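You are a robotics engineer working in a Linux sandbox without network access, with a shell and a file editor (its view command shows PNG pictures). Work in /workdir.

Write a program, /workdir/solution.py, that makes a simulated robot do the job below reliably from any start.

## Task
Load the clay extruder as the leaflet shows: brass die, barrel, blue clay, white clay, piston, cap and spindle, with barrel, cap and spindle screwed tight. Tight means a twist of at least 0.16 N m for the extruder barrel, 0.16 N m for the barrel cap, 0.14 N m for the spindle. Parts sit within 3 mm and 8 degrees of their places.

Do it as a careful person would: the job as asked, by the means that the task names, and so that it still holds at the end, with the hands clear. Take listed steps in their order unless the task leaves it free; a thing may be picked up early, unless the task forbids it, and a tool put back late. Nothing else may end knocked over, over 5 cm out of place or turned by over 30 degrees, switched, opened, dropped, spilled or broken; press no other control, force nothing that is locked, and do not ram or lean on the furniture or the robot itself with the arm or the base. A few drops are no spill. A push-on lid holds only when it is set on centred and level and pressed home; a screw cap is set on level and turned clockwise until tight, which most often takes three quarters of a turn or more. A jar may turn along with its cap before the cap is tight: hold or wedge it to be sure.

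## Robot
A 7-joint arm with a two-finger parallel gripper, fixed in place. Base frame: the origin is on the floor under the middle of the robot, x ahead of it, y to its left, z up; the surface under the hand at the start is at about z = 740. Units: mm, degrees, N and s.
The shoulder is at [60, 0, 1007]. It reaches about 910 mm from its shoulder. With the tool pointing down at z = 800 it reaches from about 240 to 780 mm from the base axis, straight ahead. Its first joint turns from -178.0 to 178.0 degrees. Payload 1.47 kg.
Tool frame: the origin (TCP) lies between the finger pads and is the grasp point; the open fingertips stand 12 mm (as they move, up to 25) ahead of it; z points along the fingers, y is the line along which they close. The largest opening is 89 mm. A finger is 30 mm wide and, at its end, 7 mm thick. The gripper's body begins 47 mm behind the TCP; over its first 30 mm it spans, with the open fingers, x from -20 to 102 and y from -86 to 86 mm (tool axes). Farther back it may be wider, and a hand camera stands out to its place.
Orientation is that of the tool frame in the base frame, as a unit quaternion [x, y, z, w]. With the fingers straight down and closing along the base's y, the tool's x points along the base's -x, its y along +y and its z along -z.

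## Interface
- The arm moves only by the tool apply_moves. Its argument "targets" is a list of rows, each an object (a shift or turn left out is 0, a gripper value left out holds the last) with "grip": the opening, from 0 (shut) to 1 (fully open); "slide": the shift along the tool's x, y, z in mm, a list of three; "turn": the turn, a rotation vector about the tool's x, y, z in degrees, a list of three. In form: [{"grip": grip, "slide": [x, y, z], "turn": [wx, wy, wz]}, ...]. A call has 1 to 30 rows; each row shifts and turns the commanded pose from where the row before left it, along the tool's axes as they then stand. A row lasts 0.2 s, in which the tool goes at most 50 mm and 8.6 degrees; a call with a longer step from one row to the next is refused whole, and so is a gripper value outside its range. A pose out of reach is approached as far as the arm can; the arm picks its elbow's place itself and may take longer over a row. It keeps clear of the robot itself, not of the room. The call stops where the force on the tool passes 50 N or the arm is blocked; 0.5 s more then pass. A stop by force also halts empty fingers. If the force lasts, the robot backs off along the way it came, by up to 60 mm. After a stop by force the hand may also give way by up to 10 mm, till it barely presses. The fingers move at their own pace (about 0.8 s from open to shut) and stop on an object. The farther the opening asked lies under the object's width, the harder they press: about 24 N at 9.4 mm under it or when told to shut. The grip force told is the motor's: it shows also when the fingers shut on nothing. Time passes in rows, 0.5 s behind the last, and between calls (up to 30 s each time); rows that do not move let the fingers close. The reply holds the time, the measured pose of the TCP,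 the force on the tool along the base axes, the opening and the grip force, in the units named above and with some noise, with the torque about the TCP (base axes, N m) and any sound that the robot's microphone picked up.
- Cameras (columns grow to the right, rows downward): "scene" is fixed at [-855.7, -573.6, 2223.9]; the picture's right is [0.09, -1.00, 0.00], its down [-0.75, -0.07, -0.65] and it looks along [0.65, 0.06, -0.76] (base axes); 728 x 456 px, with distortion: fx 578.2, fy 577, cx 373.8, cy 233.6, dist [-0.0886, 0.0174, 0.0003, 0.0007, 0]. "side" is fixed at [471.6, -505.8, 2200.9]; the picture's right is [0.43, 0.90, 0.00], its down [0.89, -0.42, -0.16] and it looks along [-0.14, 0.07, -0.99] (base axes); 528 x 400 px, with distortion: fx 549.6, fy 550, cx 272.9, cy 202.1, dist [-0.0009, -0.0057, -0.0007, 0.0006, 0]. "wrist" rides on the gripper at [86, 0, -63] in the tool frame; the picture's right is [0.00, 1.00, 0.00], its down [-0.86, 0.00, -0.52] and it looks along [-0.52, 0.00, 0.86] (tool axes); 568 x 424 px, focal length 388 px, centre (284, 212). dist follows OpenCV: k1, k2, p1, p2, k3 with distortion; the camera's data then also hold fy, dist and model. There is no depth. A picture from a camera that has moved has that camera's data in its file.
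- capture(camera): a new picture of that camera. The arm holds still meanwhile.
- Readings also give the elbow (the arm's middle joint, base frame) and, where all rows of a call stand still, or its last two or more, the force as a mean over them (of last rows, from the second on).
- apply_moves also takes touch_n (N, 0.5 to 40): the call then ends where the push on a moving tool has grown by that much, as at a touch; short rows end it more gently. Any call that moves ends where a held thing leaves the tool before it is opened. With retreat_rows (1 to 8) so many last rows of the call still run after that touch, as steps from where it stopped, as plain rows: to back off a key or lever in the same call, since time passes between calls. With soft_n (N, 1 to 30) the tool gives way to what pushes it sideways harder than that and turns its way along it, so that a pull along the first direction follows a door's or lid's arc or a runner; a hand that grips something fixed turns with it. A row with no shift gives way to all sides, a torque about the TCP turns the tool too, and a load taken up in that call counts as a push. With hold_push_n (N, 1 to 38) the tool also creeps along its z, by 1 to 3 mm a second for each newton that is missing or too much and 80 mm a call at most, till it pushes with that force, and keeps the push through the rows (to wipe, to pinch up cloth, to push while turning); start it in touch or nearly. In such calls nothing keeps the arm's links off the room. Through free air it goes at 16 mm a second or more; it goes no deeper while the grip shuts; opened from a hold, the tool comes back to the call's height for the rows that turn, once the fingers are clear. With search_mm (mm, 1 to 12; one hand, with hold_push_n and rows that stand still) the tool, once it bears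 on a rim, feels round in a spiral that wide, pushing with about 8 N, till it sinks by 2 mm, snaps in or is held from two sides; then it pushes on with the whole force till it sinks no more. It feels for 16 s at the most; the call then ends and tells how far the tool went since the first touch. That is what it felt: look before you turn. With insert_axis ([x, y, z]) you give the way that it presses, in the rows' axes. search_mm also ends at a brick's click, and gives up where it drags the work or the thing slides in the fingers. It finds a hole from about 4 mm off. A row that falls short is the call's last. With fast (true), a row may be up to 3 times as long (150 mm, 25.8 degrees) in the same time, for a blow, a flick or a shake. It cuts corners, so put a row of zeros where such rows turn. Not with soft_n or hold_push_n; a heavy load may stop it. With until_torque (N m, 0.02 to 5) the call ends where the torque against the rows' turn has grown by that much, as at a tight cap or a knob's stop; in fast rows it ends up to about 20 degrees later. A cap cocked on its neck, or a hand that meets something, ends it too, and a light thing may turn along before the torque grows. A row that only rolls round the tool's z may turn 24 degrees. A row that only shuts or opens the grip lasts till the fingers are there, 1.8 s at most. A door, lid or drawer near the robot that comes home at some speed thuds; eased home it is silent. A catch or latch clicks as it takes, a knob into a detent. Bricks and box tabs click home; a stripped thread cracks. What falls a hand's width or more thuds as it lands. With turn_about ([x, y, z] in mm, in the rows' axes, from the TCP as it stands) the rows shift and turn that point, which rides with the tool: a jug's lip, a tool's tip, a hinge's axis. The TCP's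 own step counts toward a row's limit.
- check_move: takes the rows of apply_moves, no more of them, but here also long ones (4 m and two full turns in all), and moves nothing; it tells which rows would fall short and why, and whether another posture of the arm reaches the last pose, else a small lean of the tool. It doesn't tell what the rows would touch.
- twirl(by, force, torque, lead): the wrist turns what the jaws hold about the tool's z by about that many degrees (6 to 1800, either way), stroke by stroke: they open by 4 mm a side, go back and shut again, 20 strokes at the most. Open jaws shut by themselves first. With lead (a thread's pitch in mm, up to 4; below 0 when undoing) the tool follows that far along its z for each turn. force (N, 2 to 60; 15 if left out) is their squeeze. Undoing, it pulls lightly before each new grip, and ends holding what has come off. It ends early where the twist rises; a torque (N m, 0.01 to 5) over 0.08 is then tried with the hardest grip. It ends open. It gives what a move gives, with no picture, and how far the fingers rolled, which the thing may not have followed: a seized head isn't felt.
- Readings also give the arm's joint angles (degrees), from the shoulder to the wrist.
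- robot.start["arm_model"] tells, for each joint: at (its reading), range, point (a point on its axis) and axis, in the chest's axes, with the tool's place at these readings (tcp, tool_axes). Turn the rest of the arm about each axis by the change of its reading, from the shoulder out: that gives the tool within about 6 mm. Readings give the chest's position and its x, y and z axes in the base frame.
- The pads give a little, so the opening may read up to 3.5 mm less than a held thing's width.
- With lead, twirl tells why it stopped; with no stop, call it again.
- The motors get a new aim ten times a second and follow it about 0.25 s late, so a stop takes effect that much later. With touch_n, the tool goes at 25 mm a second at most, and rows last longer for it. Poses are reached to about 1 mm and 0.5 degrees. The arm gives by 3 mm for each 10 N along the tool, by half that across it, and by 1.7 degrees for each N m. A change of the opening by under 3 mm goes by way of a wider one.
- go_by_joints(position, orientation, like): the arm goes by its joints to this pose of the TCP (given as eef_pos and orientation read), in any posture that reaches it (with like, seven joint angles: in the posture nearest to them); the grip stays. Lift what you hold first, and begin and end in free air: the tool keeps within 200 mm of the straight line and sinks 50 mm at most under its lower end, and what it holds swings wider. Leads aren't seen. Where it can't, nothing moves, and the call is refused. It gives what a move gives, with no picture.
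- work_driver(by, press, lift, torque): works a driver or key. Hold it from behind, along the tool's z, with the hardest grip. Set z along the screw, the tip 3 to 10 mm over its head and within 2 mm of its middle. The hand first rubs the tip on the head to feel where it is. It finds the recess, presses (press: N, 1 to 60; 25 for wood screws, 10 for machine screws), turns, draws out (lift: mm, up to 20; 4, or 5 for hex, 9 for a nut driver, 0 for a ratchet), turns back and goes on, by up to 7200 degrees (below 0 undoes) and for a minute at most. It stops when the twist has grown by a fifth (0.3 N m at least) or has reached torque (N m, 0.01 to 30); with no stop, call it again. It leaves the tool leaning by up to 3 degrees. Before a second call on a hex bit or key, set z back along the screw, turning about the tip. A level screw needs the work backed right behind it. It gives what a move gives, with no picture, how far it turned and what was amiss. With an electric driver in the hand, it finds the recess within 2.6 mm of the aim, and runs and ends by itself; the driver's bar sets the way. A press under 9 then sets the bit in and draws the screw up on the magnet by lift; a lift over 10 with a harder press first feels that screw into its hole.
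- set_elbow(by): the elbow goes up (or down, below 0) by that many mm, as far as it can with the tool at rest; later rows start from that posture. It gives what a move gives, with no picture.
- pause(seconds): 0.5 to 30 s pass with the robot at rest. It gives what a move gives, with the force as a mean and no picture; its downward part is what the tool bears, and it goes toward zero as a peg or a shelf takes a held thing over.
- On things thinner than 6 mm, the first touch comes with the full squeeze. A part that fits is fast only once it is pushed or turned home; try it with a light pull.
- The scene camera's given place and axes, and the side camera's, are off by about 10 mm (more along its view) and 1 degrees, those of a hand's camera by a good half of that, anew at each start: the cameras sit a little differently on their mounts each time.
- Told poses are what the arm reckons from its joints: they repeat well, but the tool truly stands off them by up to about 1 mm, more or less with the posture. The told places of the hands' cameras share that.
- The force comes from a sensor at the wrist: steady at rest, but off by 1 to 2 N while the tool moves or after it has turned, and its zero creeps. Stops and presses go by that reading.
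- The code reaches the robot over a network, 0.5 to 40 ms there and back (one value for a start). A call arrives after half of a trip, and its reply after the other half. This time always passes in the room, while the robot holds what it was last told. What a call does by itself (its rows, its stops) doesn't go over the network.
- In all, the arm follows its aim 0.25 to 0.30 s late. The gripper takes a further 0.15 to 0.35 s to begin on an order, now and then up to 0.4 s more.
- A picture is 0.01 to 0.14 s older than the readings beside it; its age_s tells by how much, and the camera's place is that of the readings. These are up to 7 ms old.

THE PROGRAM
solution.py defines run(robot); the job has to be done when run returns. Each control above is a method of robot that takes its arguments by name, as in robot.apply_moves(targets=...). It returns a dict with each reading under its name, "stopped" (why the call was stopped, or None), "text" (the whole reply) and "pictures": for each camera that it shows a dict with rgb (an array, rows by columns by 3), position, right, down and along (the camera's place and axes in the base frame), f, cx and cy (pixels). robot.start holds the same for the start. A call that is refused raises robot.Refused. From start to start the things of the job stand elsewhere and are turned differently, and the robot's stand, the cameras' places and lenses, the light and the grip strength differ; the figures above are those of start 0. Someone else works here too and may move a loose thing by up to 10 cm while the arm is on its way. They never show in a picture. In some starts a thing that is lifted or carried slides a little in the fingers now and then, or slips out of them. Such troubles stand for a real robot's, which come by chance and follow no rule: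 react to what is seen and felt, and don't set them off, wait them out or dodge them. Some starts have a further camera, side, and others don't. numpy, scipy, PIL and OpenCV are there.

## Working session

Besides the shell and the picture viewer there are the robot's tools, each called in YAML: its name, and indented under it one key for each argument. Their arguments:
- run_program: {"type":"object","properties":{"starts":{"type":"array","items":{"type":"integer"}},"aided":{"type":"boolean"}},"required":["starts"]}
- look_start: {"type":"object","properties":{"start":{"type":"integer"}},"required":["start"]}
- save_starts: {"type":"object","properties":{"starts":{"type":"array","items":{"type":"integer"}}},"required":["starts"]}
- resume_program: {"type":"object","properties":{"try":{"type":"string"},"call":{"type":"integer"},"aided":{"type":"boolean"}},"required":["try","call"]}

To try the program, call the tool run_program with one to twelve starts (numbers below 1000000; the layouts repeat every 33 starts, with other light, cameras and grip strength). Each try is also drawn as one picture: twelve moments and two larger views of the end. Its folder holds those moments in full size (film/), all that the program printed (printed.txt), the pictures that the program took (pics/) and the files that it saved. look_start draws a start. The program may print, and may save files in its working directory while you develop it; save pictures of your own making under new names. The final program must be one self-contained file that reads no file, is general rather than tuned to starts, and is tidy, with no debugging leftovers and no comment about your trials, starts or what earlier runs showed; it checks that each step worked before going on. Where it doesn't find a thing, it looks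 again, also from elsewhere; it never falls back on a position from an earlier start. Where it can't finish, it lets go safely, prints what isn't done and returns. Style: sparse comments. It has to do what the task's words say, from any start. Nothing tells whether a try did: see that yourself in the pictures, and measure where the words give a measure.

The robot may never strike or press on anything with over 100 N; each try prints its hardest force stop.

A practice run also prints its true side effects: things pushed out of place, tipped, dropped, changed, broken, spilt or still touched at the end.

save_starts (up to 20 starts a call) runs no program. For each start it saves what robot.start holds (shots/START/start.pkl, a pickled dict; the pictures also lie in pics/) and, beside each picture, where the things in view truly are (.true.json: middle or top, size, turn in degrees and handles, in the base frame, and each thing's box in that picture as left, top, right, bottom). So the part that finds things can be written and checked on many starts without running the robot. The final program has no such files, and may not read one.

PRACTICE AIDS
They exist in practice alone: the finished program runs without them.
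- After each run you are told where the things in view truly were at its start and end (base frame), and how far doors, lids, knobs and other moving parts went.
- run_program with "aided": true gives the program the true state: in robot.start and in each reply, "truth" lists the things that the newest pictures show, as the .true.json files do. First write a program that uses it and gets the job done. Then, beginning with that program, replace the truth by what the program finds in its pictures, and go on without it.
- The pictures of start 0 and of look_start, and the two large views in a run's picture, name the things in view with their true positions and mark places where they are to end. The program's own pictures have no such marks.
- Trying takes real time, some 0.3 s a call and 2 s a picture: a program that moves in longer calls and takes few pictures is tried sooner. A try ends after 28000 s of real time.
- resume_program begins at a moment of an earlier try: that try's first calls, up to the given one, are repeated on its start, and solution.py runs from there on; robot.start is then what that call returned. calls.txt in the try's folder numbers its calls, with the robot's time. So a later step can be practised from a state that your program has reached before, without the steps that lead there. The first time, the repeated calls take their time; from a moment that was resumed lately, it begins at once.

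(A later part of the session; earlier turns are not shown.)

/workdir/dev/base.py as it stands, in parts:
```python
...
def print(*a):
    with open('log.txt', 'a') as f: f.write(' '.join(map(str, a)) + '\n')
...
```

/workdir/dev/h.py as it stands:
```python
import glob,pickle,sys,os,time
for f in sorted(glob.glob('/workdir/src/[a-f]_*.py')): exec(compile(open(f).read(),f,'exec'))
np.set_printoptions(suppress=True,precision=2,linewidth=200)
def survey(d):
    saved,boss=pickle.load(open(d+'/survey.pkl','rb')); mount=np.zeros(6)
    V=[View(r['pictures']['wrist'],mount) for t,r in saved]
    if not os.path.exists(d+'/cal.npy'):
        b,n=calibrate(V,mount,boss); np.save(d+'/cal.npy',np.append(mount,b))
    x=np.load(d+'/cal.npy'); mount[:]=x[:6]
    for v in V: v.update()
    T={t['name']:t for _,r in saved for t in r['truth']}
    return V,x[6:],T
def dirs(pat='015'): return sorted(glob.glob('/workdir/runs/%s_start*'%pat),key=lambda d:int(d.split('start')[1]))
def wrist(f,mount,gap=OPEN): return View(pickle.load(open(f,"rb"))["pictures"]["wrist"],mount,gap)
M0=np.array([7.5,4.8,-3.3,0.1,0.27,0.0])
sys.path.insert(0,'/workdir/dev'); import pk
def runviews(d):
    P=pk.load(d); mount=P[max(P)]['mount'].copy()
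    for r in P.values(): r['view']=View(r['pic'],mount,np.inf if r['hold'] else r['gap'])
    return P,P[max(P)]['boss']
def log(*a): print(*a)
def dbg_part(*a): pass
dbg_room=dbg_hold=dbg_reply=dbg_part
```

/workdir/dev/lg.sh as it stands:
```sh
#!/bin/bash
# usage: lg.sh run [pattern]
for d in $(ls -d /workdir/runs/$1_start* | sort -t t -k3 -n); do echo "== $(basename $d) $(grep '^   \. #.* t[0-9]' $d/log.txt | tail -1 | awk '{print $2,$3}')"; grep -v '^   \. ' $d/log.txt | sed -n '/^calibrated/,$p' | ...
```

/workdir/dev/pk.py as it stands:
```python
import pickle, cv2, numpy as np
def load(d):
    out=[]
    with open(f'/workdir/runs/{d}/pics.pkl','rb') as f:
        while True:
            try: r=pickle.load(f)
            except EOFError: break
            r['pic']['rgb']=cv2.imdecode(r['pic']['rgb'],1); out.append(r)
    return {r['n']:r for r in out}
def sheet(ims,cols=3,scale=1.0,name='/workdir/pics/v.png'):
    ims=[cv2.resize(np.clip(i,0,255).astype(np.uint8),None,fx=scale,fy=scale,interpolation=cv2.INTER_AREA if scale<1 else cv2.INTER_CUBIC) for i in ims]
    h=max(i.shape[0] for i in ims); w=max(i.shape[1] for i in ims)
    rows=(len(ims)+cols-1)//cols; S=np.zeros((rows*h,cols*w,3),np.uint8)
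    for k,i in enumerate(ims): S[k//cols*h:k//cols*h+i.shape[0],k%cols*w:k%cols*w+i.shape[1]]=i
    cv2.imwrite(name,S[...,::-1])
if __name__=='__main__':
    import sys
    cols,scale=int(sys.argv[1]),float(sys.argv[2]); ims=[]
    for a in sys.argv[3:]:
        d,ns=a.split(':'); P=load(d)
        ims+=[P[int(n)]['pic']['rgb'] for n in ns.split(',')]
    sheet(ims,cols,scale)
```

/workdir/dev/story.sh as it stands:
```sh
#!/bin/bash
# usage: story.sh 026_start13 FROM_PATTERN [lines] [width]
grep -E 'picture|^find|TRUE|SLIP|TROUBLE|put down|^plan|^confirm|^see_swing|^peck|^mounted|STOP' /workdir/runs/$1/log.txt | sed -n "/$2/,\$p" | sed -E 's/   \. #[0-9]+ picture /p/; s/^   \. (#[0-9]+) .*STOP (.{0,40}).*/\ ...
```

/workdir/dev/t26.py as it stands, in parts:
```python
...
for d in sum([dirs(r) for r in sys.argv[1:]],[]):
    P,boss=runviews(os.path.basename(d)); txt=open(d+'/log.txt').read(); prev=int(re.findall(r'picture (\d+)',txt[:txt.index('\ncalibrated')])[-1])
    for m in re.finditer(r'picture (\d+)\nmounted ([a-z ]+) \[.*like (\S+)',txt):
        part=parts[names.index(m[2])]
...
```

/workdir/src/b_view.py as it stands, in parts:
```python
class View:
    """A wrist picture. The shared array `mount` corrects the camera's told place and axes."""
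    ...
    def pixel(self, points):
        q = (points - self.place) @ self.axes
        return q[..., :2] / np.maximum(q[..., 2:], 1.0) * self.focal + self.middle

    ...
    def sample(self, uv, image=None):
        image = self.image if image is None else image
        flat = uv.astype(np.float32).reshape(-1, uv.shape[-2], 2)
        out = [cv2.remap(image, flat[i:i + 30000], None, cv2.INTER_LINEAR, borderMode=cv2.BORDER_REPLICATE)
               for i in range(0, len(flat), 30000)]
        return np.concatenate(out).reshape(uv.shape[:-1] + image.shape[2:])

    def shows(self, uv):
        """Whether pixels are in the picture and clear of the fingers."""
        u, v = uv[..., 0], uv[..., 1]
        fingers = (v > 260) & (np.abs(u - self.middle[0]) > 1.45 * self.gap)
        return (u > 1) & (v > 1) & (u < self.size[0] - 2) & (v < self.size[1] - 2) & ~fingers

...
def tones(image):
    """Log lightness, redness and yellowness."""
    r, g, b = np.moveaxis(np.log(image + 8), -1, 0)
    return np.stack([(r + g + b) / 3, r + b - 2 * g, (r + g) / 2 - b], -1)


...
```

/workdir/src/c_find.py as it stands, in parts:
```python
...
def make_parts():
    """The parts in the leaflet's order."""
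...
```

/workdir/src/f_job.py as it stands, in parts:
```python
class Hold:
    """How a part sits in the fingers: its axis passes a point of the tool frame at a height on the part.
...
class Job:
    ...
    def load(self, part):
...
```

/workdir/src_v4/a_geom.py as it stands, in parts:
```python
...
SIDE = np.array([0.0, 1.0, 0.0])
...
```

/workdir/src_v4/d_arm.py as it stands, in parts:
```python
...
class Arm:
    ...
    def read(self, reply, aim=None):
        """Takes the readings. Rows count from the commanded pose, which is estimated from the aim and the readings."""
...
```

run_program:
  starts: [22,23,24,25,26,27,28,29,30,31]
  aided: true

```text
start 22: the program ran to its end; ended at 677 s after 284 calls; force stops 0; side effects: none; picture: runs/028_start22/film.png
truly, at the start (base frame, mm): brass die middle [188.0, 572.0, 774.0], turned -46.0 degrees; blue clay slug middle [258.0, 289.0, 753.0], turned 126.0 degrees; white clay slug middle [413.0, 91.0, 753.0], turned 5.0 degrees; piston middle [221.0, 364.0, 751.0], turned 111.0 degrees; extruder barrel middle [370.0, 465.0, 792.0], turned -43.0 degrees; barrel cap middle [476.0, 256.0, 755.0], turned 18.0 degrees; spindle middle [132.0, 504.0, 763.0], turned 62.0 degrees; leaflet middle [739.0, 254.0, 873.0], turned -42.0 degrees; black die middle [223.0, 535.0, 774.0], turned -46.0 degrees; die rack middle [206.0, 554.0, 758.0], turned -46.0 degrees
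truly, at the end (base frame, mm): brass die middle [371.0, 307.0, 812.0], turned -129.0 degrees; blue clay slug middle [371.0, 307.0, 837.0], turned 111.0 degrees; white clay slug middle [372.0, 308.0, 864.0], turned 37.0 degrees; piston middle [372.0, 308.0, 889.0], turned 80.0 degrees; extruder barrel middle [371.0, 308.0, 853.0], turned -55.0 degrees; barrel cap middle [371.0, 308.0, 906.0], turned 88.0 degrees; spindle middle [371.0, 307.0, 945.0], turned 32.0 degrees; black die middle [223.0, 535.0, 774.0], turned -46.0 degrees

start 23: the program ran to its end; ended at 1570 s after 1022 calls; force stops 0; side effects: none; picture: runs/028_start23/film.png
truly, at the start (base frame, mm): brass die middle [234.0, 474.0, 774.0], turned -66.0 degrees; blue clay slug middle [426.0, 154.0, 753.0], turned 144.0 degrees; white clay slug middle [321.0, 265.0, 753.0], turned -80.0 degrees; piston middle [373.0, 196.0, 751.0], turned 37.0 degrees; extruder barrel middle [613.0, 448.0, 792.0], turned 157.0 degrees; barrel cap middle [683.0, 84.0, 755.0], turned 97.0 degrees; spindle middle [533.0, 360.0, 771.0], turned -48.0 degrees; black die middle [254.0, 428.0, 774.0], turned -66.0 degrees; die rack middle [244.0, 451.0, 758.0], turned -66.0 degrees; steel die middle [214.0, 520.0, 774.0], turned -66.0 degrees
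truly, at the end (base frame, mm): blue clay slug middle [477.0, 272.0, 837.0], turned 174.0 degrees; white clay slug middle [477.0, 274.0, 864.0], turned -93.0 degrees; piston middle [478.0, 273.0, 889.0], turned 90.0 degrees; extruder barrel middle [477.0, 272.0, 853.0], turned 156.0 degrees; barrel cap middle [477.0, 272.0, 906.0], turned 143.0 degrees; spindle middle [653.0, 102.0, 757.0], turned -142.0 degrees; leaflet middle [860.0, 186.0, 873.0], turned -41.0 degrees
Not done: spindle. Stopped at the spindle: it does not stay where it was seen

start 24: the program ran to its end; ended at 655 s after 278 calls; force stops 0; side effects: none; picture: runs/028_start24/film.png
truly, at the start (base frame, mm): brass die middle [411.0, 462.0, 774.0], turned -28.0 degrees; blue clay slug middle [591.0, -24.0, 753.0], turned 179.0 degrees; white clay slug middle [475.0, 207.0, 753.0], turned -46.0 degrees; piston middle [332.0, 338.0, 751.0], turned -139.0 degrees; extruder barrel middle [644.0, 130.0, 792.0], turned 87.0 degrees; barrel cap middle [728.0, 82.0, 755.0], turned -130.0 degrees; spindle middle [383.0, 232.0, 763.0], turned -128.0 degrees; steel die middle [367.0, 485.0, 774.0], turned -28.0 degrees; black die middle [456.0, 439.0, 774.0], turned -28.0 degrees; die rack middle [433.0, 450.0, 758.0], turned -28.0 degrees
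truly, at the end (base frame, mm): brass die middle [513.0, 237.0, 812.0], turned 20.0 degrees; blue clay slug middle [513.0, 237.0, 837.0], turned -150.0 degrees; white clay slug middle [512.0, 236.0, 864.0], turned -88.0 degrees; piston middle [512.0, 237.0, 889.0], turned -165.0 degrees; extruder barrel middle [513.0, 237.0, 853.0], turned 102.0 degrees; barrel cap middle [513.0, 237.0, 906.0], turned -76.0 degrees; spindle middle [512.0, 237.0, 945.0], turned -157.0 degrees; black die middle [456.0, 439.0, 774.0], turned -28.0 degrees; die rack middle [433.0, 450.0, 758.0], turned -28.0 degrees; steel die middle [367.0, 485.0, 774.0], turned -28.0 degrees

start 25: the program ran to its end; ended at 715 s after 299 calls; force stops 0; side effects: none; picture: runs/028_start25/film.png
truly, at the start (base frame, mm): brass die middle [342.0, 517.0, 774.0], turned -39.0 degrees; blue clay slug middle [453.0, 359.0, 753.0], turned -33.0 degrees; white clay slug middle [649.0, 61.0, 753.0], turned 90.0 degrees; piston middle [458.0, 241.0, 751.0], turned 126.0 degrees; extruder barrel middle [548.0, 545.0, 792.0], turned -71.0 degrees; barrel cap middle [594.0, 108.0, 755.0], turned -20.0 degrees; spindle middle [340.0, 307.0, 763.0], turned -1.0 degrees; black die middle [381.0, 486.0, 774.0], turned -39.0 degrees
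truly, at the end (base frame, mm): brass die middle [513.0, 308.0, 812.0], turned -145.0 degrees; blue clay slug middle [513.0, 307.0, 837.0], turned -131.0 degrees; white clay slug middle [513.0, 307.0, 864.0], turned 134.0 degrees; piston middle [512.0, 308.0, 889.0], turned 145.0 degrees; extruder barrel middle [513.0, 308.0, 853.0], turned -84.0 degrees; barrel cap middle [513.0, 308.0, 906.0], turned -4.0 degrees; spindle middle [512.0, 308.0, 945.0], turned -151.0 degrees; black die middle [381.0, 486.0, 774.0], turned -39.0 degrees; die rack middle [362.0, 501.0, 758.0], turned -39.0 degrees

start 26: the program ran to its end; ended at 643 s after 267 calls; force stops 0; side effects: none; picture: runs/028_start26/film.png
truly, at the start (base frame, mm): brass die middle [192.0, 553.0, 774.0], turned -46.0 degrees; blue clay slug middle [448.0, 138.0, 753.0], turned -70.0 degrees; white clay slug middle [203.0, 387.0, 753.0], turned 76.0 degrees; piston middle [357.0, 209.0, 751.0], turned -97.0 degrees; extruder barrel middle [92.0, 452.0, 792.0], turned 20.0 degrees; barrel cap middle [319.0, 275.0, 755.0], turned -125.0 degrees; spindle middle [295.0, 652.0, 763.0], turned -119.0 degrees; steel die middle [157.0, 589.0, 774.0], turned -46.0 degrees; black die middle [227.0, 517.0, 774.0], turned -46.0 degrees; die rack middle [209.0, 535.0, 758.0], turned -46.0 degrees
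truly, at the end (base frame, mm): brass die middle [372.0, 308.0, 812.0], turned -138.0 degrees; blue clay slug middle [371.0, 307.0, 837.0], turned -47.0 degrees; white clay slug middle [371.0, 306.0, 864.0], turned 50.0 degrees; piston middle [372.0, 308.0, 889.0], turned 5.0 degrees; extruder barrel middle [371.0, 308.0, 853.0], turned -21.0 degrees; barrel cap middle [371.0, 308.0, 906.0], turned 89.0 degrees; spindle middle [371.0, 307.0, 945.0], turned 43.0 degrees; black die middle [227.0, 517.0, 774.0], turned -46.0 degrees; die rack middle [209.0, 535.0, 758.0], turned -46.0 degrees

start 27: the program ran to its end; ended at 638 s after 274 calls; force stops 0; side effects: none; picture: runs/028_start27/film.png
truly, at the start (base frame, mm): brass die middle [583.0, 534.0, 774.0], turned -42.0 degrees; blue clay slug middle [736.0, 17.0, 753.0], turned -102.0 degrees; white clay slug middle [680.0, 87.0, 753.0], turned -126.0 degrees; piston middle [512.0, 411.0, 751.0], turned 116.0 degrees; extruder barrel middle [433.0, 354.0, 792.0], turned 155.0 degrees; barrel cap middle [468.0, 201.0, 755.0], turned 134.0 degrees; spindle middle [605.0, 194.0, 763.0], turned 8.0 degrees
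truly, at the end (base frame, mm): brass die middle [583.0, 309.0, 812.0], turned 54.0 degrees; blue clay slug middle [583.0, 307.0, 837.0], turned -66.0 degrees; white clay slug middle [582.0, 308.0, 864.0], turned -106.0 degrees; piston middle [583.0, 307.0, 889.0], turned 73.0 degrees; extruder barrel middle [583.0, 308.0, 853.0], turned 141.0 degrees; barrel cap middle [583.0, 308.0, 906.0], turned 164.0 degrees; spindle middle [583.0, 308.0, 945.0], turned -170.0 degrees

start 28: the program ran to its end; ended at 662 s after 272 calls; force stops 0; side effects: none; picture: runs/028_start28/film.png
truly, at the start (base frame, mm): brass die middle [444.0, 571.0, 774.0], turned -43.0 degrees; blue clay slug middle [500.0, 166.0, 753.0], turned -165.0 degrees; white clay slug middle [704.0, 187.0, 753.0], turned 111.0 degrees; piston middle [421.0, 273.0, 751.0], turned -43.0 degrees; extruder barrel middle [578.0, 182.0, 792.0], turned 130.0 degrees; barrel cap middle [520.0, 265.0, 755.0], turned 7.0 degrees; spindle middle [368.0, 485.0, 763.0], turned 99.0 degrees; black die middle [481.0, 537.0, 774.0], turned -43.0 degrees; die rack middle [463.0, 554.0, 758.0], turned -43.0 degrees; steel die middle [408.0, 605.0, 774.0], turned -43.0 degrees
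truly, at the end (base frame, mm): brass die middle [478.0, 343.0, 812.0], turned -135.0 degrees; blue clay slug middle [477.0, 342.0, 837.0], turned -132.0 degrees; white clay slug middle [476.0, 343.0, 864.0], turned 176.0 degrees; piston middle [478.0, 343.0, 889.0], turned 98.0 degrees; extruder barrel middle [477.0, 343.0, 853.0], turned 149.0 degrees; barrel cap middle [477.0, 343.0, 906.0], turned 144.0 degrees; spindle middle [477.0, 343.0, 945.0], turned 48.0 degrees; black die middle [481.0, 537.0, 774.0], turned -43.0 degrees; die rack middle [463.0, 554.0, 758.0], turned -43.0 degrees

start 29: the program ran to its end; ended at 613 s after 240 calls; force stops 0; side effects: none; picture: runs/028_start29/film.png
truly, at the start (base frame, mm): brass die middle [327.0, 498.0, 774.0], turned -52.0 degrees; blue clay slug middle [672.0, 2.0, 753.0], turned 125.0 degrees; white clay slug middle [492.0, 12.0, 753.0], turned 6.0 degrees; piston middle [232.0, 384.0, 751.0], turned -38.0 degrees; extruder barrel middle [281.0, 282.0, 792.0], turned -94.0 degrees; barrel cap middle [451.0, 100.0, 755.0], turned -20.0 degrees; spindle middle [364.0, 168.0, 763.0], turned -26.0 degrees; black die middle [358.0, 458.0, 774.0], turned -52.0 degrees; die rack middle [343.0, 478.0, 758.0], turned -52.0 degrees; steel die middle [297.0, 538.0, 774.0], turned -52.0 degrees
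truly, at the end (base frame, mm): brass die middle [442.0, 237.0, 812.0], turned -142.0 degrees; blue clay slug middle [441.0, 237.0, 837.0], turned -161.0 degrees; white clay slug middle [442.0, 237.0, 864.0], turned 43.0 degrees; piston middle [442.0, 236.0, 889.0], turned -68.0 degrees; extruder barrel middle [442.0, 237.0, 853.0], turned -113.0 degrees; barrel cap middle [442.0, 237.0, 906.0], turned -19.0 degrees; spindle middle [442.0, 237.0, 945.0], turned -154.0 degrees; leaflet middle [732.0, 204.0, 873.0], turned -58.0 degrees; black die middle [358.0, 458.0, 774.0], turned -52.0 degrees; die rack middle [343.0, 478.0, 758.0], turned -52.0 degrees

start 30: the program ran to its end; ended at 624 s after 255 calls; force stops 0; side effects: none; picture: runs/028_start30/film.png
truly, at the start (base frame, mm): brass die middle [298.0, 511.0, 774.0], turned -58.0 degrees; blue clay slug middle [609.0, 365.0, 753.0], turned 96.0 degrees; white clay slug middle [617.0, 92.0, 753.0], turned -100.0 degrees; piston middle [510.0, 439.0, 751.0], turned -176.0 degrees; extruder barrel middle [261.0, 295.0, 792.0], turned 123.0 degrees; barrel cap middle [475.0, 197.0, 755.0], turned 120.0 degrees; spindle middle [409.0, 306.0, 763.0], turned 177.0 degrees
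truly, at the end (base frame, mm): brass die middle [477.0, 272.0, 812.0], turned -149.0 degrees; blue clay slug middle [477.0, 272.0, 837.0], turned 8.0 degrees; white clay slug middle [478.0, 273.0, 864.0], turned -80.0 degrees; piston middle [478.0, 272.0, 889.0], turned 177.0 degrees; extruder barrel middle [477.0, 272.0, 853.0], turned 102.0 degrees; barrel cap middle [477.0, 272.0, 906.0], turned -127.0 degrees; spindle middle [477.0, 273.0, 945.0], turned -141.0 degrees; black die middle [325.0, 468.0, 774.0], turned -58.0 degrees; die rack middle [312.0, 490.0, 758.0], turned -58.0 degrees

start 31: the program ran to its end; ended at 669 s after 289 calls; force stops 0; side effects: none; picture: runs/028_start31/film.png
truly, at the start (base frame, mm): brass die middle [345.0, 628.0, 774.0], turned -10.0 degrees; blue clay slug middle [607.0, 220.0, 753.0], turned -51.0 degrees; white clay slug middle [561.0, 505.0, 753.0], turned 168.0 degrees; piston middle [202.0, 582.0, 751.0], turned -44.0 degrees; extruder barrel middle [335.0, 399.0, 792.0], turned -30.0 degrees; barrel cap middle [492.0, 206.0, 755.0], turned 41.0 degrees; spindle middle [80.0, 569.0, 763.0], turned -159.0 degrees; steel die middle [296.0, 637.0, 774.0], turned -10.0 degrees; black die middle [394.0, 620.0, 774.0], turned -10.0 degrees; die rack middle [370.0, 624.0, 758.0], turned -10.0 degrees
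truly, at the end (base frame, mm): brass die middle [407.0, 413.0, 812.0], turned 44.0 degrees; blue clay slug middle [407.0, 413.0, 837.0], turned -49.0 degrees; white clay slug middle [405.0, 414.0, 864.0], turned 172.0 degrees; piston middle [406.0, 413.0, 889.0], turned -75.0 degrees; extruder barrel middle [407.0, 414.0, 853.0], turned -3.0 degrees; barrel cap middle [407.0, 414.0, 906.0], turned 63.0 degrees; spindle middle [407.0, 414.0, 945.0], turned 56.0 degrees; black die middle [394.0, 620.0, 774.0], turned -10.0 degrees; steel die middle [296.0, 637.0, 774.0], turned -10.0 degrees; die rack middle [370.0, 624.0, 758.0], turned -10.0 degrees
```

```bash
cd /workdir; dev/lg.sh 028 'TROUBLE|put down|slid$' 90 | uniq -c; dev/story.sh 028_start23 'mounted cap' 26 150
```

```text
      1 == 028_start22 #284 t677
      1 TROUBLE piston it is not in the fingers
      1 == 028_start23 #1022 t1570
      3 TROUBLE spindle the arm falls short
      1 put down spindle [672.   80.4 806.6] [-1.  -0.1 -0. ]
      1 put down spindle [649.9  -3.1 766.9] [-0.1  1.   0. ]
      1 peck [0. 0. 0.] [0.7 0.5 0. ] depth 4.1 slid
      1 TROUBLE spindle it is not to be seen in the fingers
      1 put down spindle [494.3 588.3 758.5] [-0.6 -0.8  0. ]
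      1 peck [ 0.7 -1.7  0. ] [ 1.1 -1.8  0. ] depth 2.4 slid
      1 peck [0. 3. 0.] [-0.1  3.1  0. ] depth -2.6 slid
      1 TROUBLE spindle it does not go in
      1 put down spindle [679.4 120.7 758.8] [-0.8 -0.6 -0. ]
      2 TROUBLE spindle it does not stay where it was seen
      1 == 028_start24 #278 t654
      1 put down white clay [570.6  67.9 740.2] [-0.  0.  1.]
      1 == 028_start25 #299 t715
      1 TROUBLE piston it is not in the fingers
      1 == 028_start26 #267 t643
      1 == 028_start27 #274 t638
      1 == 028_start28 #272 t662
      1 == 028_start29 #240 t613
      1 == 028_start30 #255 t624
      1 == 028_start31 #289 t669
      1 TROUBLE blue clay it is not in the fingers
mounted cap [-0 0 0] edges 0.40 like 0.96
 TRUE cap [477, 272, 906] tilt 0 yaw 143 err [-0 -1 0 ] 
plan spindle 17 [41 -0 0] theta -90 26
p46 confirm spindle 0.30 [-2 1 0 ]
 TRUE spindle [533, 360, 771] tilt 90 yaw -48 err [-0 -1 0 ] -0.4
TROUBLE spindle the arm falls short
TROUBLE spindle the arm falls short
TROUBLE spindle the arm falls short
#225 STOP stopped in row 3: the force on the tool 
put down spindle [672 80 806] [-1 -0 -0 ]
p47 ..p49 find spindle [(0.21, 180, ([627 , 73, 784])), (0.12, 75, ([644 , 57, 756 ])), (0.12, 75, ([644 , 57, 756 ])), (0.11, 75, ([638, 95, 756 ]))]
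 TRUE spindle [630, 76, 784] tilt 180 yaw -22 err [-3 -2 0] 
plan spindle 8 [-73 -30 0] theta 150 26
p50 confirm spindle 0.04 [-8 -7 0 ]
 TRUE spindle [566, 105, 784] tilt 180 yaw -20 err [61 -31 0] 
p51 ..p53 find spindle [(0.33, 180, ([565, 104, 784])), (0.09, 90, ([554, 107, 763 ])), (0.09, 75, ([557, 103, 756 ])), (0.06, 75, ([658, -186, 756 ])
 TRUE spindle [566, 105, 784] tilt 180 yaw -20 err [-0 -0 0] 
p54 ..p56 find spindle [(0.16, 180, ([568, 104, 784])), (0, 75, ([579, 87, 756 ])), (0, 75, ([579, 87, 756 ])), (0, 75, ([584, 75, 756 ]))]
 TRUE spindle [566, 105, 784] tilt 180 yaw -20 err [2 -0 0] 
plan spindle 8 [-48 -30 0] theta 150 26
p57 confirm spindle 0.38 [-2 -2 0 ]
 TRUE spindle [566, 105, 784] tilt 180 yaw -20 err [0 -3 0] 
#281 STOP stopped in row 16: the force on the tool
put down spindle [649 -3 766] [-0 1 0 ]
p58 ..p60 find spindle [(0.34, 90, ([643, 40, 763 ])), (0.34, 90, ([643, 40, 763 ])), (0.17, 75, ([644, 43, 756 ])), (0.07, 180, ([642, 66, 784]))]
 TRUE spindle [644, 41, 763] tilt 90 yaw -173 err [-0 -0 0 ] 0.4
```

```bash
cd /workdir && sed -n '/^mounted cap/,/^put down/p' runs/028_start23/log.txt | sed -E 's/ +/ /g; s/F \[[^]]*\]//; s/\.[0-9]?([], ])/\1/g; s/\{.out of reach, approached as far as the arm can.: //' | cut -c1-150 | head -48; python3 dev/pk.py 2 0.9 028_start23:46,47
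```

```text
mounted cap [-0 0 0] edges 0.40 like 0.96
 TRUE cap [477, 272, 906] tilt 0 yaw 143 err [-0 -1 0 ] 
  #207 t443 [530 355 856] [40 -0 0 ]  gap 26 j [ 22 30 18 96 -11 56 4] 
  #208 t444 [530 355 856] [40 -0 0 ]  gap 26 j [ 22 30 18 96 -11 56 4] 'row 1'} OUTOFREACH
plan spindle 17 [41 -0 0] theta -90 26
  #209 picture 46
confirm spindle 0.30 [-2 1 0 ]
 TRUE spindle [533, 360, 771] tilt 90 yaw -48 err [-0 -1 0 ] -0.4
  #210 t447 [529 355 785] [41 -0 0 ]  gap 26 j [ 23 37 16 98 -14 47 4] 
  #211 t449 [529 355 786 ] [41 0 -0 ]  gap 9 j [ 23 37 17 98 -14 47 4] 
 HOLD spindle [533, 360, 771] tilt 90 mine 90 err(tool) [-1 1 -0 ] off axis [56 89]
  #213 t450 [529 355 816] [41 0 -0 ]  gap 9 j [ 22 34 17 98 -12 50 3] 
  #214 t453 [598 197 905] [22 0 -0]  gap 9 j [10 23 12 97 -5 60 2] 
  #215 t454 [625 73 830 ] [7 1 0 ]  gap 9 j [ 2 27 6 104 -3 47 2] 
  #216 t456 [588 70 958] [ 7 -0 -0]  gap 9 j [ 2 13 6 102 -2 65 1] 
TROUBLE spindle the arm falls short
  #217 t457 [588 70 983] [ 7 -0 -0]  gap 9 j [ 2 12 6 99 -2 69 1] 
  #218 t460 [624 73 827] [7 1 0 ]  gap 9 j [ 3 27 5 105 -3 47 2] 
  #219 t461 [587 69 959] [ 7 -0 0 ]  gap 9 j [ 2 13 6 102 -2 66 1] 
TROUBLE spindle the arm falls short
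  #220 t463 [587 69 984] [ 7 -0 0 ]  gap 9 j [ 2 12 6 100 -1 69 1] 
  #221 t465 [624 73 824] [7 1 0]  gap 9 j [ 3 28 5 105 -3 46 2] 
  #222 t467 [588 69 961] [ 7 -0 -0]  gap 9 j [ 2 13 6 102 -2 66 1] 
TROUBLE spindle the arm falls short
  #223 t469 [587 69 987] [ 7 -0 -0]  gap 9 j [ 2 12 6 99 -2 70 1] 
  #224 t471 [622 73 821] [7 0 0]  gap 9 j [ 3 28 5 105 -3 47 2] 
  #225 t472 [624 74 820] [7 1 0 ]  gap 9 j [ 3 28 5 105 -3 46 2] STOP stopped in row 3: the force on the tool changed by as much as was asked; the com
put down spindle [672 80 806] [-1 -0 -0 ]
```

View /workdir/pics/v.png

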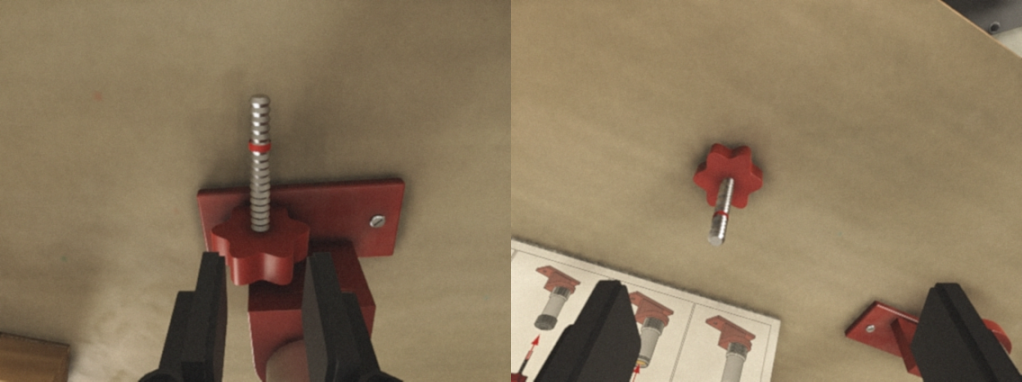

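```bash
cd /workdir && grep -E '^   \. #(215|218|221|224|225) ' runs/028_start23/log.txt | sed -E 's/ +/ /g' | cut -c1-90;  grep -E '^(find|plan|confirm|see_|peck|felt|TROUBLE|put down|  HOLD|  TRUE)|picture' runs/028_start23/log.txt | sed -n '/put down spindle \[649/,$p' | sed -E 's/   \. #[0-9]+ picture /p/; s/ +/ /g; s/(\[|\() /\1/g; s/ spindle//; s/off axis.*//' | tr '\n' '~' | sed -E 's/(p[0-9]+)~/\1 /g' | tr '~' '\n' | sed -n '4,62p' | cut -c1-130
```

```text
 . #215 t454 [625.5 73.1 830. ] [7.6 1.5 0. ] F [ 0.1 -0.9 21.2] gap 9.6 j [ 2 27 6 104 -3
 . #218 t460 [624. 73.5 827.5] [7.2 1.3 0. ] F [ 0.6 -0.6 19.3] gap 9.6 j [ 3 27 5 105 -3 
 . #221 t465 [624.1 73.3 824.4] [7.7 1.3 0.1] F [ 2.2 -0.4 14.7] gap 9.6 j [ 3 28 5 105 -3
 . #224 t471 [622.8 73.7 821.1] [7.7 0.9 0.1] F [ 2.3 0.5 10.5] gap 9.6 j [ 3 28 5 105 -3 
 . #225 t472 [624. 74. 820.6] [7.6 1.2 0. ] F [-0.5 0.1 0.8] gap 9.6 j [ 3 28 5 105 -3 46 
plan 9.9 [-83. 45. 0.] theta -45 67
p61 confirm 0.32 [-0.6 -0.6 0. ]
 TRUE [644.0, 41.0, 763.0] tilt 90 yaw -173.0 err [-1. -1.1 0. ] -0.3
 HOLD [644.0, 41.0, 763.0] tilt 90 mine 89.9 err(tool) [0.7 1.2 0.7] 
p62 see_offset 0.26 [-0.3 -0.1 -0.3] turn 0.4 roll 0.0/-0.0 [-1.2 0. 1.1]
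 HOLD [644.0, 41.0, 763.0] tilt 90 mine 89.5 err(tool) [0.2 1.1 0.6] 
p63 see_swing 0.29 [1.1 0.3 -0.5] turn 1.1
 HOLD [477.0, 270.0, 1004.0] tilt 0 mine 1.2 err(tool) [-0.5 0.3 -1.1] 
p64 see_swing 0.28 [1. 0.3 -0.3] turn 1.0
 HOLD [470.0, 266.0, 966.0] tilt 1 mine 0.1 err(tool) [0.3 0.5 -0.7] 
felt -1.3 True
 HOLD [470.0, 266.0, 966.0] tilt 1 mine 0.1 err(tool) [1.2 0.5 0.3] 
p65 see_swing 0.15 [-22.5 0.5 50.9] turn -24.0
 HOLD [477.0, 272.0, 961.0] tilt 0 mine 24.9 err(tool) [-15.7 0.7 37.8] 
peck [0. 0. 0.] [0.7 0.5 0. ] depth 4.1 slid
p66 see_swing 0.08 [-5.2 -0.3 15.3] turn -32.6
TROUBLE it is not to be seen in the fingers
put down [494.3 588.3 758.5] [-0.6 -0.8 0. ]
p67 p68 p69 find [(0.03, 75, ([507.5, 536.4, 756. ])), (0.02, 90, ([499.3, 554.9, 763. ])), (0.01, 180, ([476. , 539.2, 784.1])), 
p70 p71 p72 find [(0.24, 75, ([518.5, 584.5, 756. ])), (0.19, 90, ([514., 587., 763.])), (0.18, 90, ([499.3, 327.2, 763. ])), (0.1
 TRUE [517.0, 587.0, 757.0] tilt 73 yaw -82.0 err [1.5 -2.4 -1. ] 90.6
p73 p74 p75 find [(0.24, 75, ([513.4, 585.4, 756. ])), (0.15, 90, ([513.6, 583.5, 763. ])), (0.09, 180, ([511.5, 560.2, 784.1])), 
 TRUE [517.0, 587.0, 757.0] tilt 73 yaw -82.0 err [-3.6 -1.6 -1. ] 90.0
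plan 9.6 [98. 45. 0.] theta -30 67
p76 confirm 0.22 [3.8 5.4 0. ]
 TRUE [517.0, 587.0, 757.0] tilt 73 yaw -82.0 err [-0.2 3.8 -1. ] 89.4
 HOLD [517.0, 587.0, 757.0] tilt 73 mine 74.9 err(tool) [1.9 0.5 3.4] 
p77 see_offset 0.24 [-19.7 0.1 15.3] turn -12.9 roll 0.2/-0.0 [0. -0. -0.]
 HOLD [517.0, 587.0, 757.0] tilt 73 mine 87.7 err(tool) [-11.7 0.6 14.2] 
p78 see_swing 0.26 [8.7 -0. -5.9] turn 7.0
 HOLD [466.0, 287.0, 1006.0] tilt 19 mine 7.0 err(tool) [-7.9 -0.5 10.8] 
p79 see_swing 0.25 [9.5 0.1 -5.9] turn 7.0
 HOLD [472.0, 282.0, 1008.0] tilt 12 mine 0.2 err(tool) [-6.9 -0.3 9.7] 
p80 see_swing 0.25 [9.2 0. -6.2] turn 7.1
 HOLD [481.0, 285.0, 965.0] tilt 12 mine 0.3 err(tool) [-7.3 -0.8 10.1] 
felt 3.8 True
 HOLD [481.0, 285.0, 965.0] tilt 12 mine 0.3 err(tool) [-9.6 -0.8 7. ] 
p81 see_swing 0.25 [6.4 0.1 -8.7] turn 7.0
 HOLD [471.0, 282.0, 965.0] tilt 12 mine 0.5 err(tool) [-9.8 0.5 7. ] 
peck [0. 0. 0.] [-0.7 1. 0. ] depth -0.1 
p82 see_swing 0.26 [7.5 -0.4 -10.4] turn 7.4
 HOLD [472.0, 281.0, 965.0] tilt 12 mine 0.7 err(tool) [-8.6 0.1 6.5] 
peck [0.2 -0.6 0. ] [1.1 -0.6 0. ] depth 0.8 
p83 see_swing 0.25 [7.8 -0.2 -10.5] turn 7.4
 HOLD [471.0, 281.0, 965.0] tilt 11 mine 0.3 err(tool) [-8.8 -0.4 5.7] 
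peck [-0.4 -0.5 0. ] [-1.1 -0.5 0. ] depth 0.1 
p84 see_swing 0.25 [8.2 0.1 -10.9] turn 7.6
 HOLD [472.0, 280.0, 965.0] tilt 12 mine 0.8 err(tool) [-7.9 -0.1 5.7] 
peck [0. -1.6 0. ] [0.3 -1.5 0. ] depth 0.6 
p85 see_swing 0.26 [7.9 -0.3 -10.7] turn 7.4
 HOLD [473.0, 283.0, 965.0] tilt 11 mine 0.3 err(tool) [-8.8 -0.7 5.6] 
peck [0.9 1. 0. ] [0.8 1.2 0. ] depth -0.0 
p86 see_swing 0.26 [8. -0.3 -10.5] turn 7.4
 HOLD [471.0, 284.0, 965.0] tilt 11 mine 0.3 err(tool) [-8.8 -0.3 5.5] 
peck [-0.4 2.4 0. ] [-0.5 2.4 0. ] depth -0.2 
p87 see_swing 0.26 [7.9 -0.3 -10.8] turn 7.4
 HOLD [473.0, 280.0, 965.0] tilt 11 mine 0.3 err(tool) [-8.7 -0.8 6.2] 
peck [1.6 -2.2 0. ] [1.2 -2.2 0. ] depth 0.6 
p88 see_swing 0.25 [8. -0.1 -10.2] turn 7.2
```

```bash
cd /workdir && cat > dev/t27.py <<'E'
exec(open('/workdir/dev/h.py').read())
P=pk.load('028_start23'); ims=[P[n]['pic']['rgb'][:,124:444] for n in (62,64,65,66,76,77,78,81)]
pk.sheet(ims,4,0.95)
E
python3 dev/t27.py; grep -E '^(find|plan|confirm|TROUBLE|put down|  TRUE)|picture' runs/028_start23/log.txt | sed -n '/put down spindle \[679/,$p' | sed -E 's/   \. #[0-9]+ picture /p/; s/ +/ /g; s/(\[|\() /\1/g; s/ spindle//; s/off axis.*//' | tr '\n' '~' | sed -E 's/(p[0-9]+)~/\1 /g' | tr '~' '\n' | sed -n '1,16p' | cut -c1-130
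```

```text
put down [679.4 120.7 758.8] [-0.8 -0.6 -0. ]
p148 p149 p150 find [(0.19, 75, ([650.8, 102.2, 756. ])), (0.13, 90, ([647.9, 97.8, 763. ])), (0.08, 180, ([624.4, 83.1, 784.1])),
 TRUE [653.0, 102.0, 757.0] tilt 73 yaw -142.0 err [-2.2 0.2 -1. ] 82.0
plan 10.4 [30. -0. 0.] theta -75 67
p151 confirm 0.19 [-4.3 -0.9 0. ]
 TRUE [653.0, 102.0, 757.0] tilt 73 yaw -142.0 err [-2.2 0.2 -1. ] 82.0
p152 p153 p154 find [(0.26, 75, ([651.7, 100.8, 756. ])), (0.2, 90, ([656.2, 106.4, 763. ])), (0.19, 75, ([692.3, 361.3, 756. ])),
 TRUE [653.0, 102.0, 757.0] tilt 73 yaw -142.0 err [-1.3 -1.1 -1. ] 88.0
p155 p156 p157 find [(0.19, 75, ([651.8, 100.4, 756. ])), (0.13, 90, ([648.6, 98.4, 763. ])), (0.08, 180, ([625.3, 82.1, 784.1])),
 TRUE [653.0, 102.0, 757.0] tilt 73 yaw -142.0 err [-1.1 -1.6 -1. ] 86.0
plan 10.4 [34. -0. 0.] theta -75 67
p158 confirm 0.19 [0.5 2. 0. ]
 TRUE [653.0, 102.0, 757.0] tilt 73 yaw -142.0 err [-1.1 -1.6 -1. ] 86.0
p159 p160 p161 find [(0.26, 75, ([651.9, 101.5, 756. ])), (0.2, 90, ([654.7, 106.6, 763. ])), (0.18, 75, ([692.9, 361.4, 756. ])),
 TRUE [653.0, 102.0, 757.0] tilt 73 yaw -142.0 err [-1. -0.5 -1. ] 88.0
p162 p163 p164 find [(0.19, 75, ([652.6, 99.3, 756. ])), (0.13, 90, ([661.3, 98.2, 763. ])), (0.08, 180, ([623.5, 80.3, 784.1])), 
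```

View /workdir/pics/v.png

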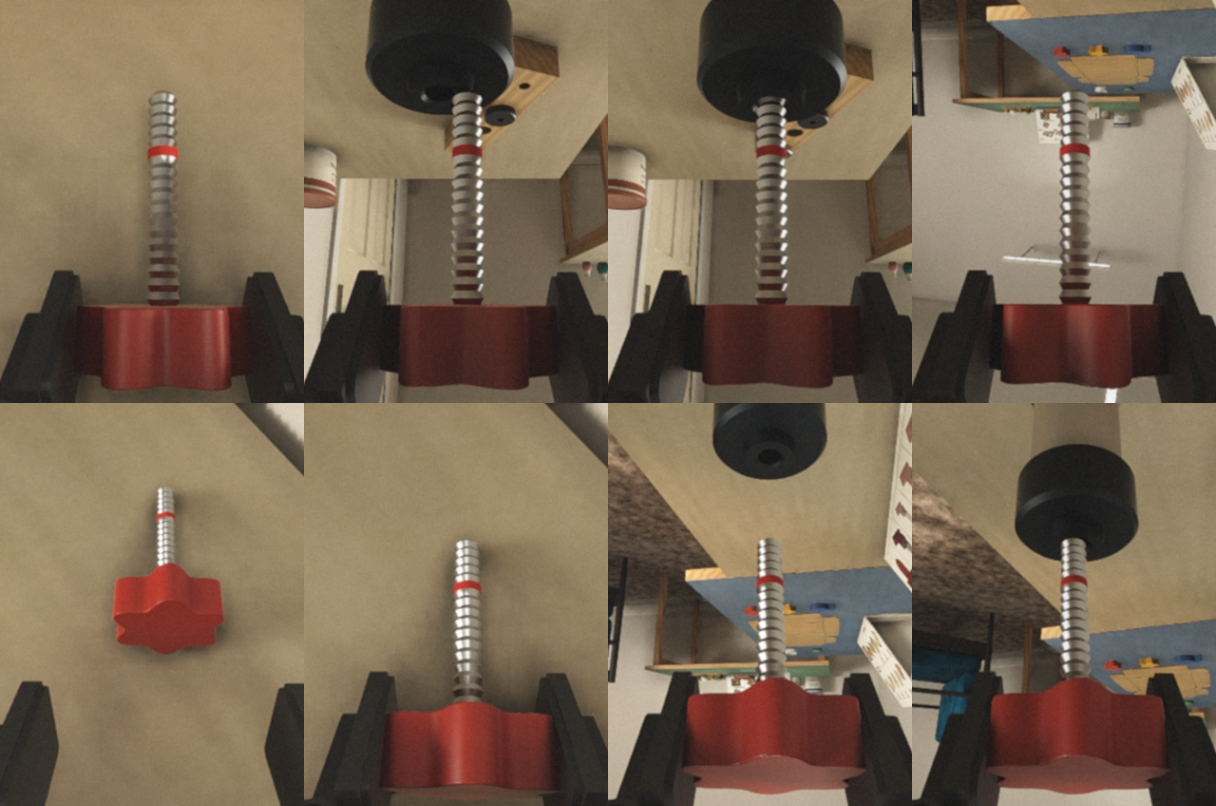

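```bash
cd /workdir; cat > dev/t31.py <<'E'
# regression data for the in-hand spindle estimator
exec(open('/workdir/dev/h.py').read())
import re
sp=make_parts()[-1]
def cases():
    f='/workdir/dev/spin.pkl'
    if os.path.exists(f): return pickle.load(open(f,'rb'))
    out=[]
    for d in sum([dirs(r) for r in ('023','024','026','027','028')],[]):
        P=pk.load(os.path.basename(d)); txt=open(d+'/log.txt').read(); k=0
        for m in re.finditer(r'picture (\d+)\n(see_offset spindle|see_swing)',txt):
            r=P[int(m[1])]; t=[t for t in r['truth'] if t['name']=='spindle']; first=m[2]!='see_swing'; k=0 if first else k+1
            if t and k<5: out.append(dict(r,run=os.path.basename(d),first=first,truth=t[0]))
    pickle.dump(out,open(f,'wb')); return out
C=cases()
def true_axis(r,h):
    # tilt is measured from the vertical; the axis lies in the tool's x-z plane
    th=np.arange(-110,20,0.25); A=np.array([r['R']@Hold(sp,t,0,(0,0,0)).axis for t in th]); tl=np.degrees(np.arccos(np.clip(A[:,2],-1,1)))
    i=np.argmin(np.abs(tl-r['truth']['tilt'])+0.02*np.abs(th-h.tilt)); return th[i]
if sys.argv[0].endswith('t31.py'):
  print(len(C),'gaps',sorted(round(r['gap'],1) for r in C if r['first']))
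  res=[]
  for r in C:
    hold=Hold(sp,*r['hold'][1:]); view=View(r['pic'],r['mount'],np.inf); p,R=r['p'],r['R']
    hs=np.arange(-25, 52, 0.2); line = hold.foot + hs[:, None, None] * hold.axis + np.arange(-2.5, 3)[:, None] * SIDE
    uv = view.pixel(p + line @ R.T); c=view.sample(uv); row=[]
    for red in (tones(c)[...,1], c[...,0]-c[...,1:].max(-1), (c[...,0]-c[...,1:].max(-1))/(c[...,0]+60)):
        x=np.convolve(np.median(red,1)*view.shows(uv).all(1), np.repeat([-0.5, 0, 1, 0, -0.5], [15, 3, 15, 3, 15]), 'valid')
        i=x.argmax(); y=x.copy(); y[max(0,i-25):i+25]=-9; row+=[hs[25+i],y.max()/x[i]]
    res.append(row)
    if max(row[1::2])>0.6 or np.ptp(row[::2])>2: print(r['run'],r['n'],np.array(row))
  print(np.array(res).max(0),np.median(res,0))
E
python3 dev/t31.py
```

```text
149 gaps [9.2, 9.2, 9.3, 45.2, 50.4, 50.4, 50.4, 50.7, 50.7, 50.7, 50.7, 50.7, 50.7, 50.7, 50.8, 50.8, 50.8, 50.8, 50.8, 50.8, 50.8, 50.8, 50.8, 50.8, 50.8, 50.8, 50.8, 50.8, 50.8, 50.8, 50.8, 50.8, 50.8, 50.9, 50.9, 50.9, 50.9, 50.9, 50.9, 51.3, 52.1]
[27.4  nan 27.2  nan 27.2  nan] [21.2  nan 21.2  nan 21.2  nan]/workdir/dev/t31.py:29: RuntimeWarning: invalid value encountered in scalar divide
  i=x.argmax(); y=x.copy(); y[max(0,i-25):i+25]=-9; row+=[hs[25+i],y.max()/x[i]]
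```

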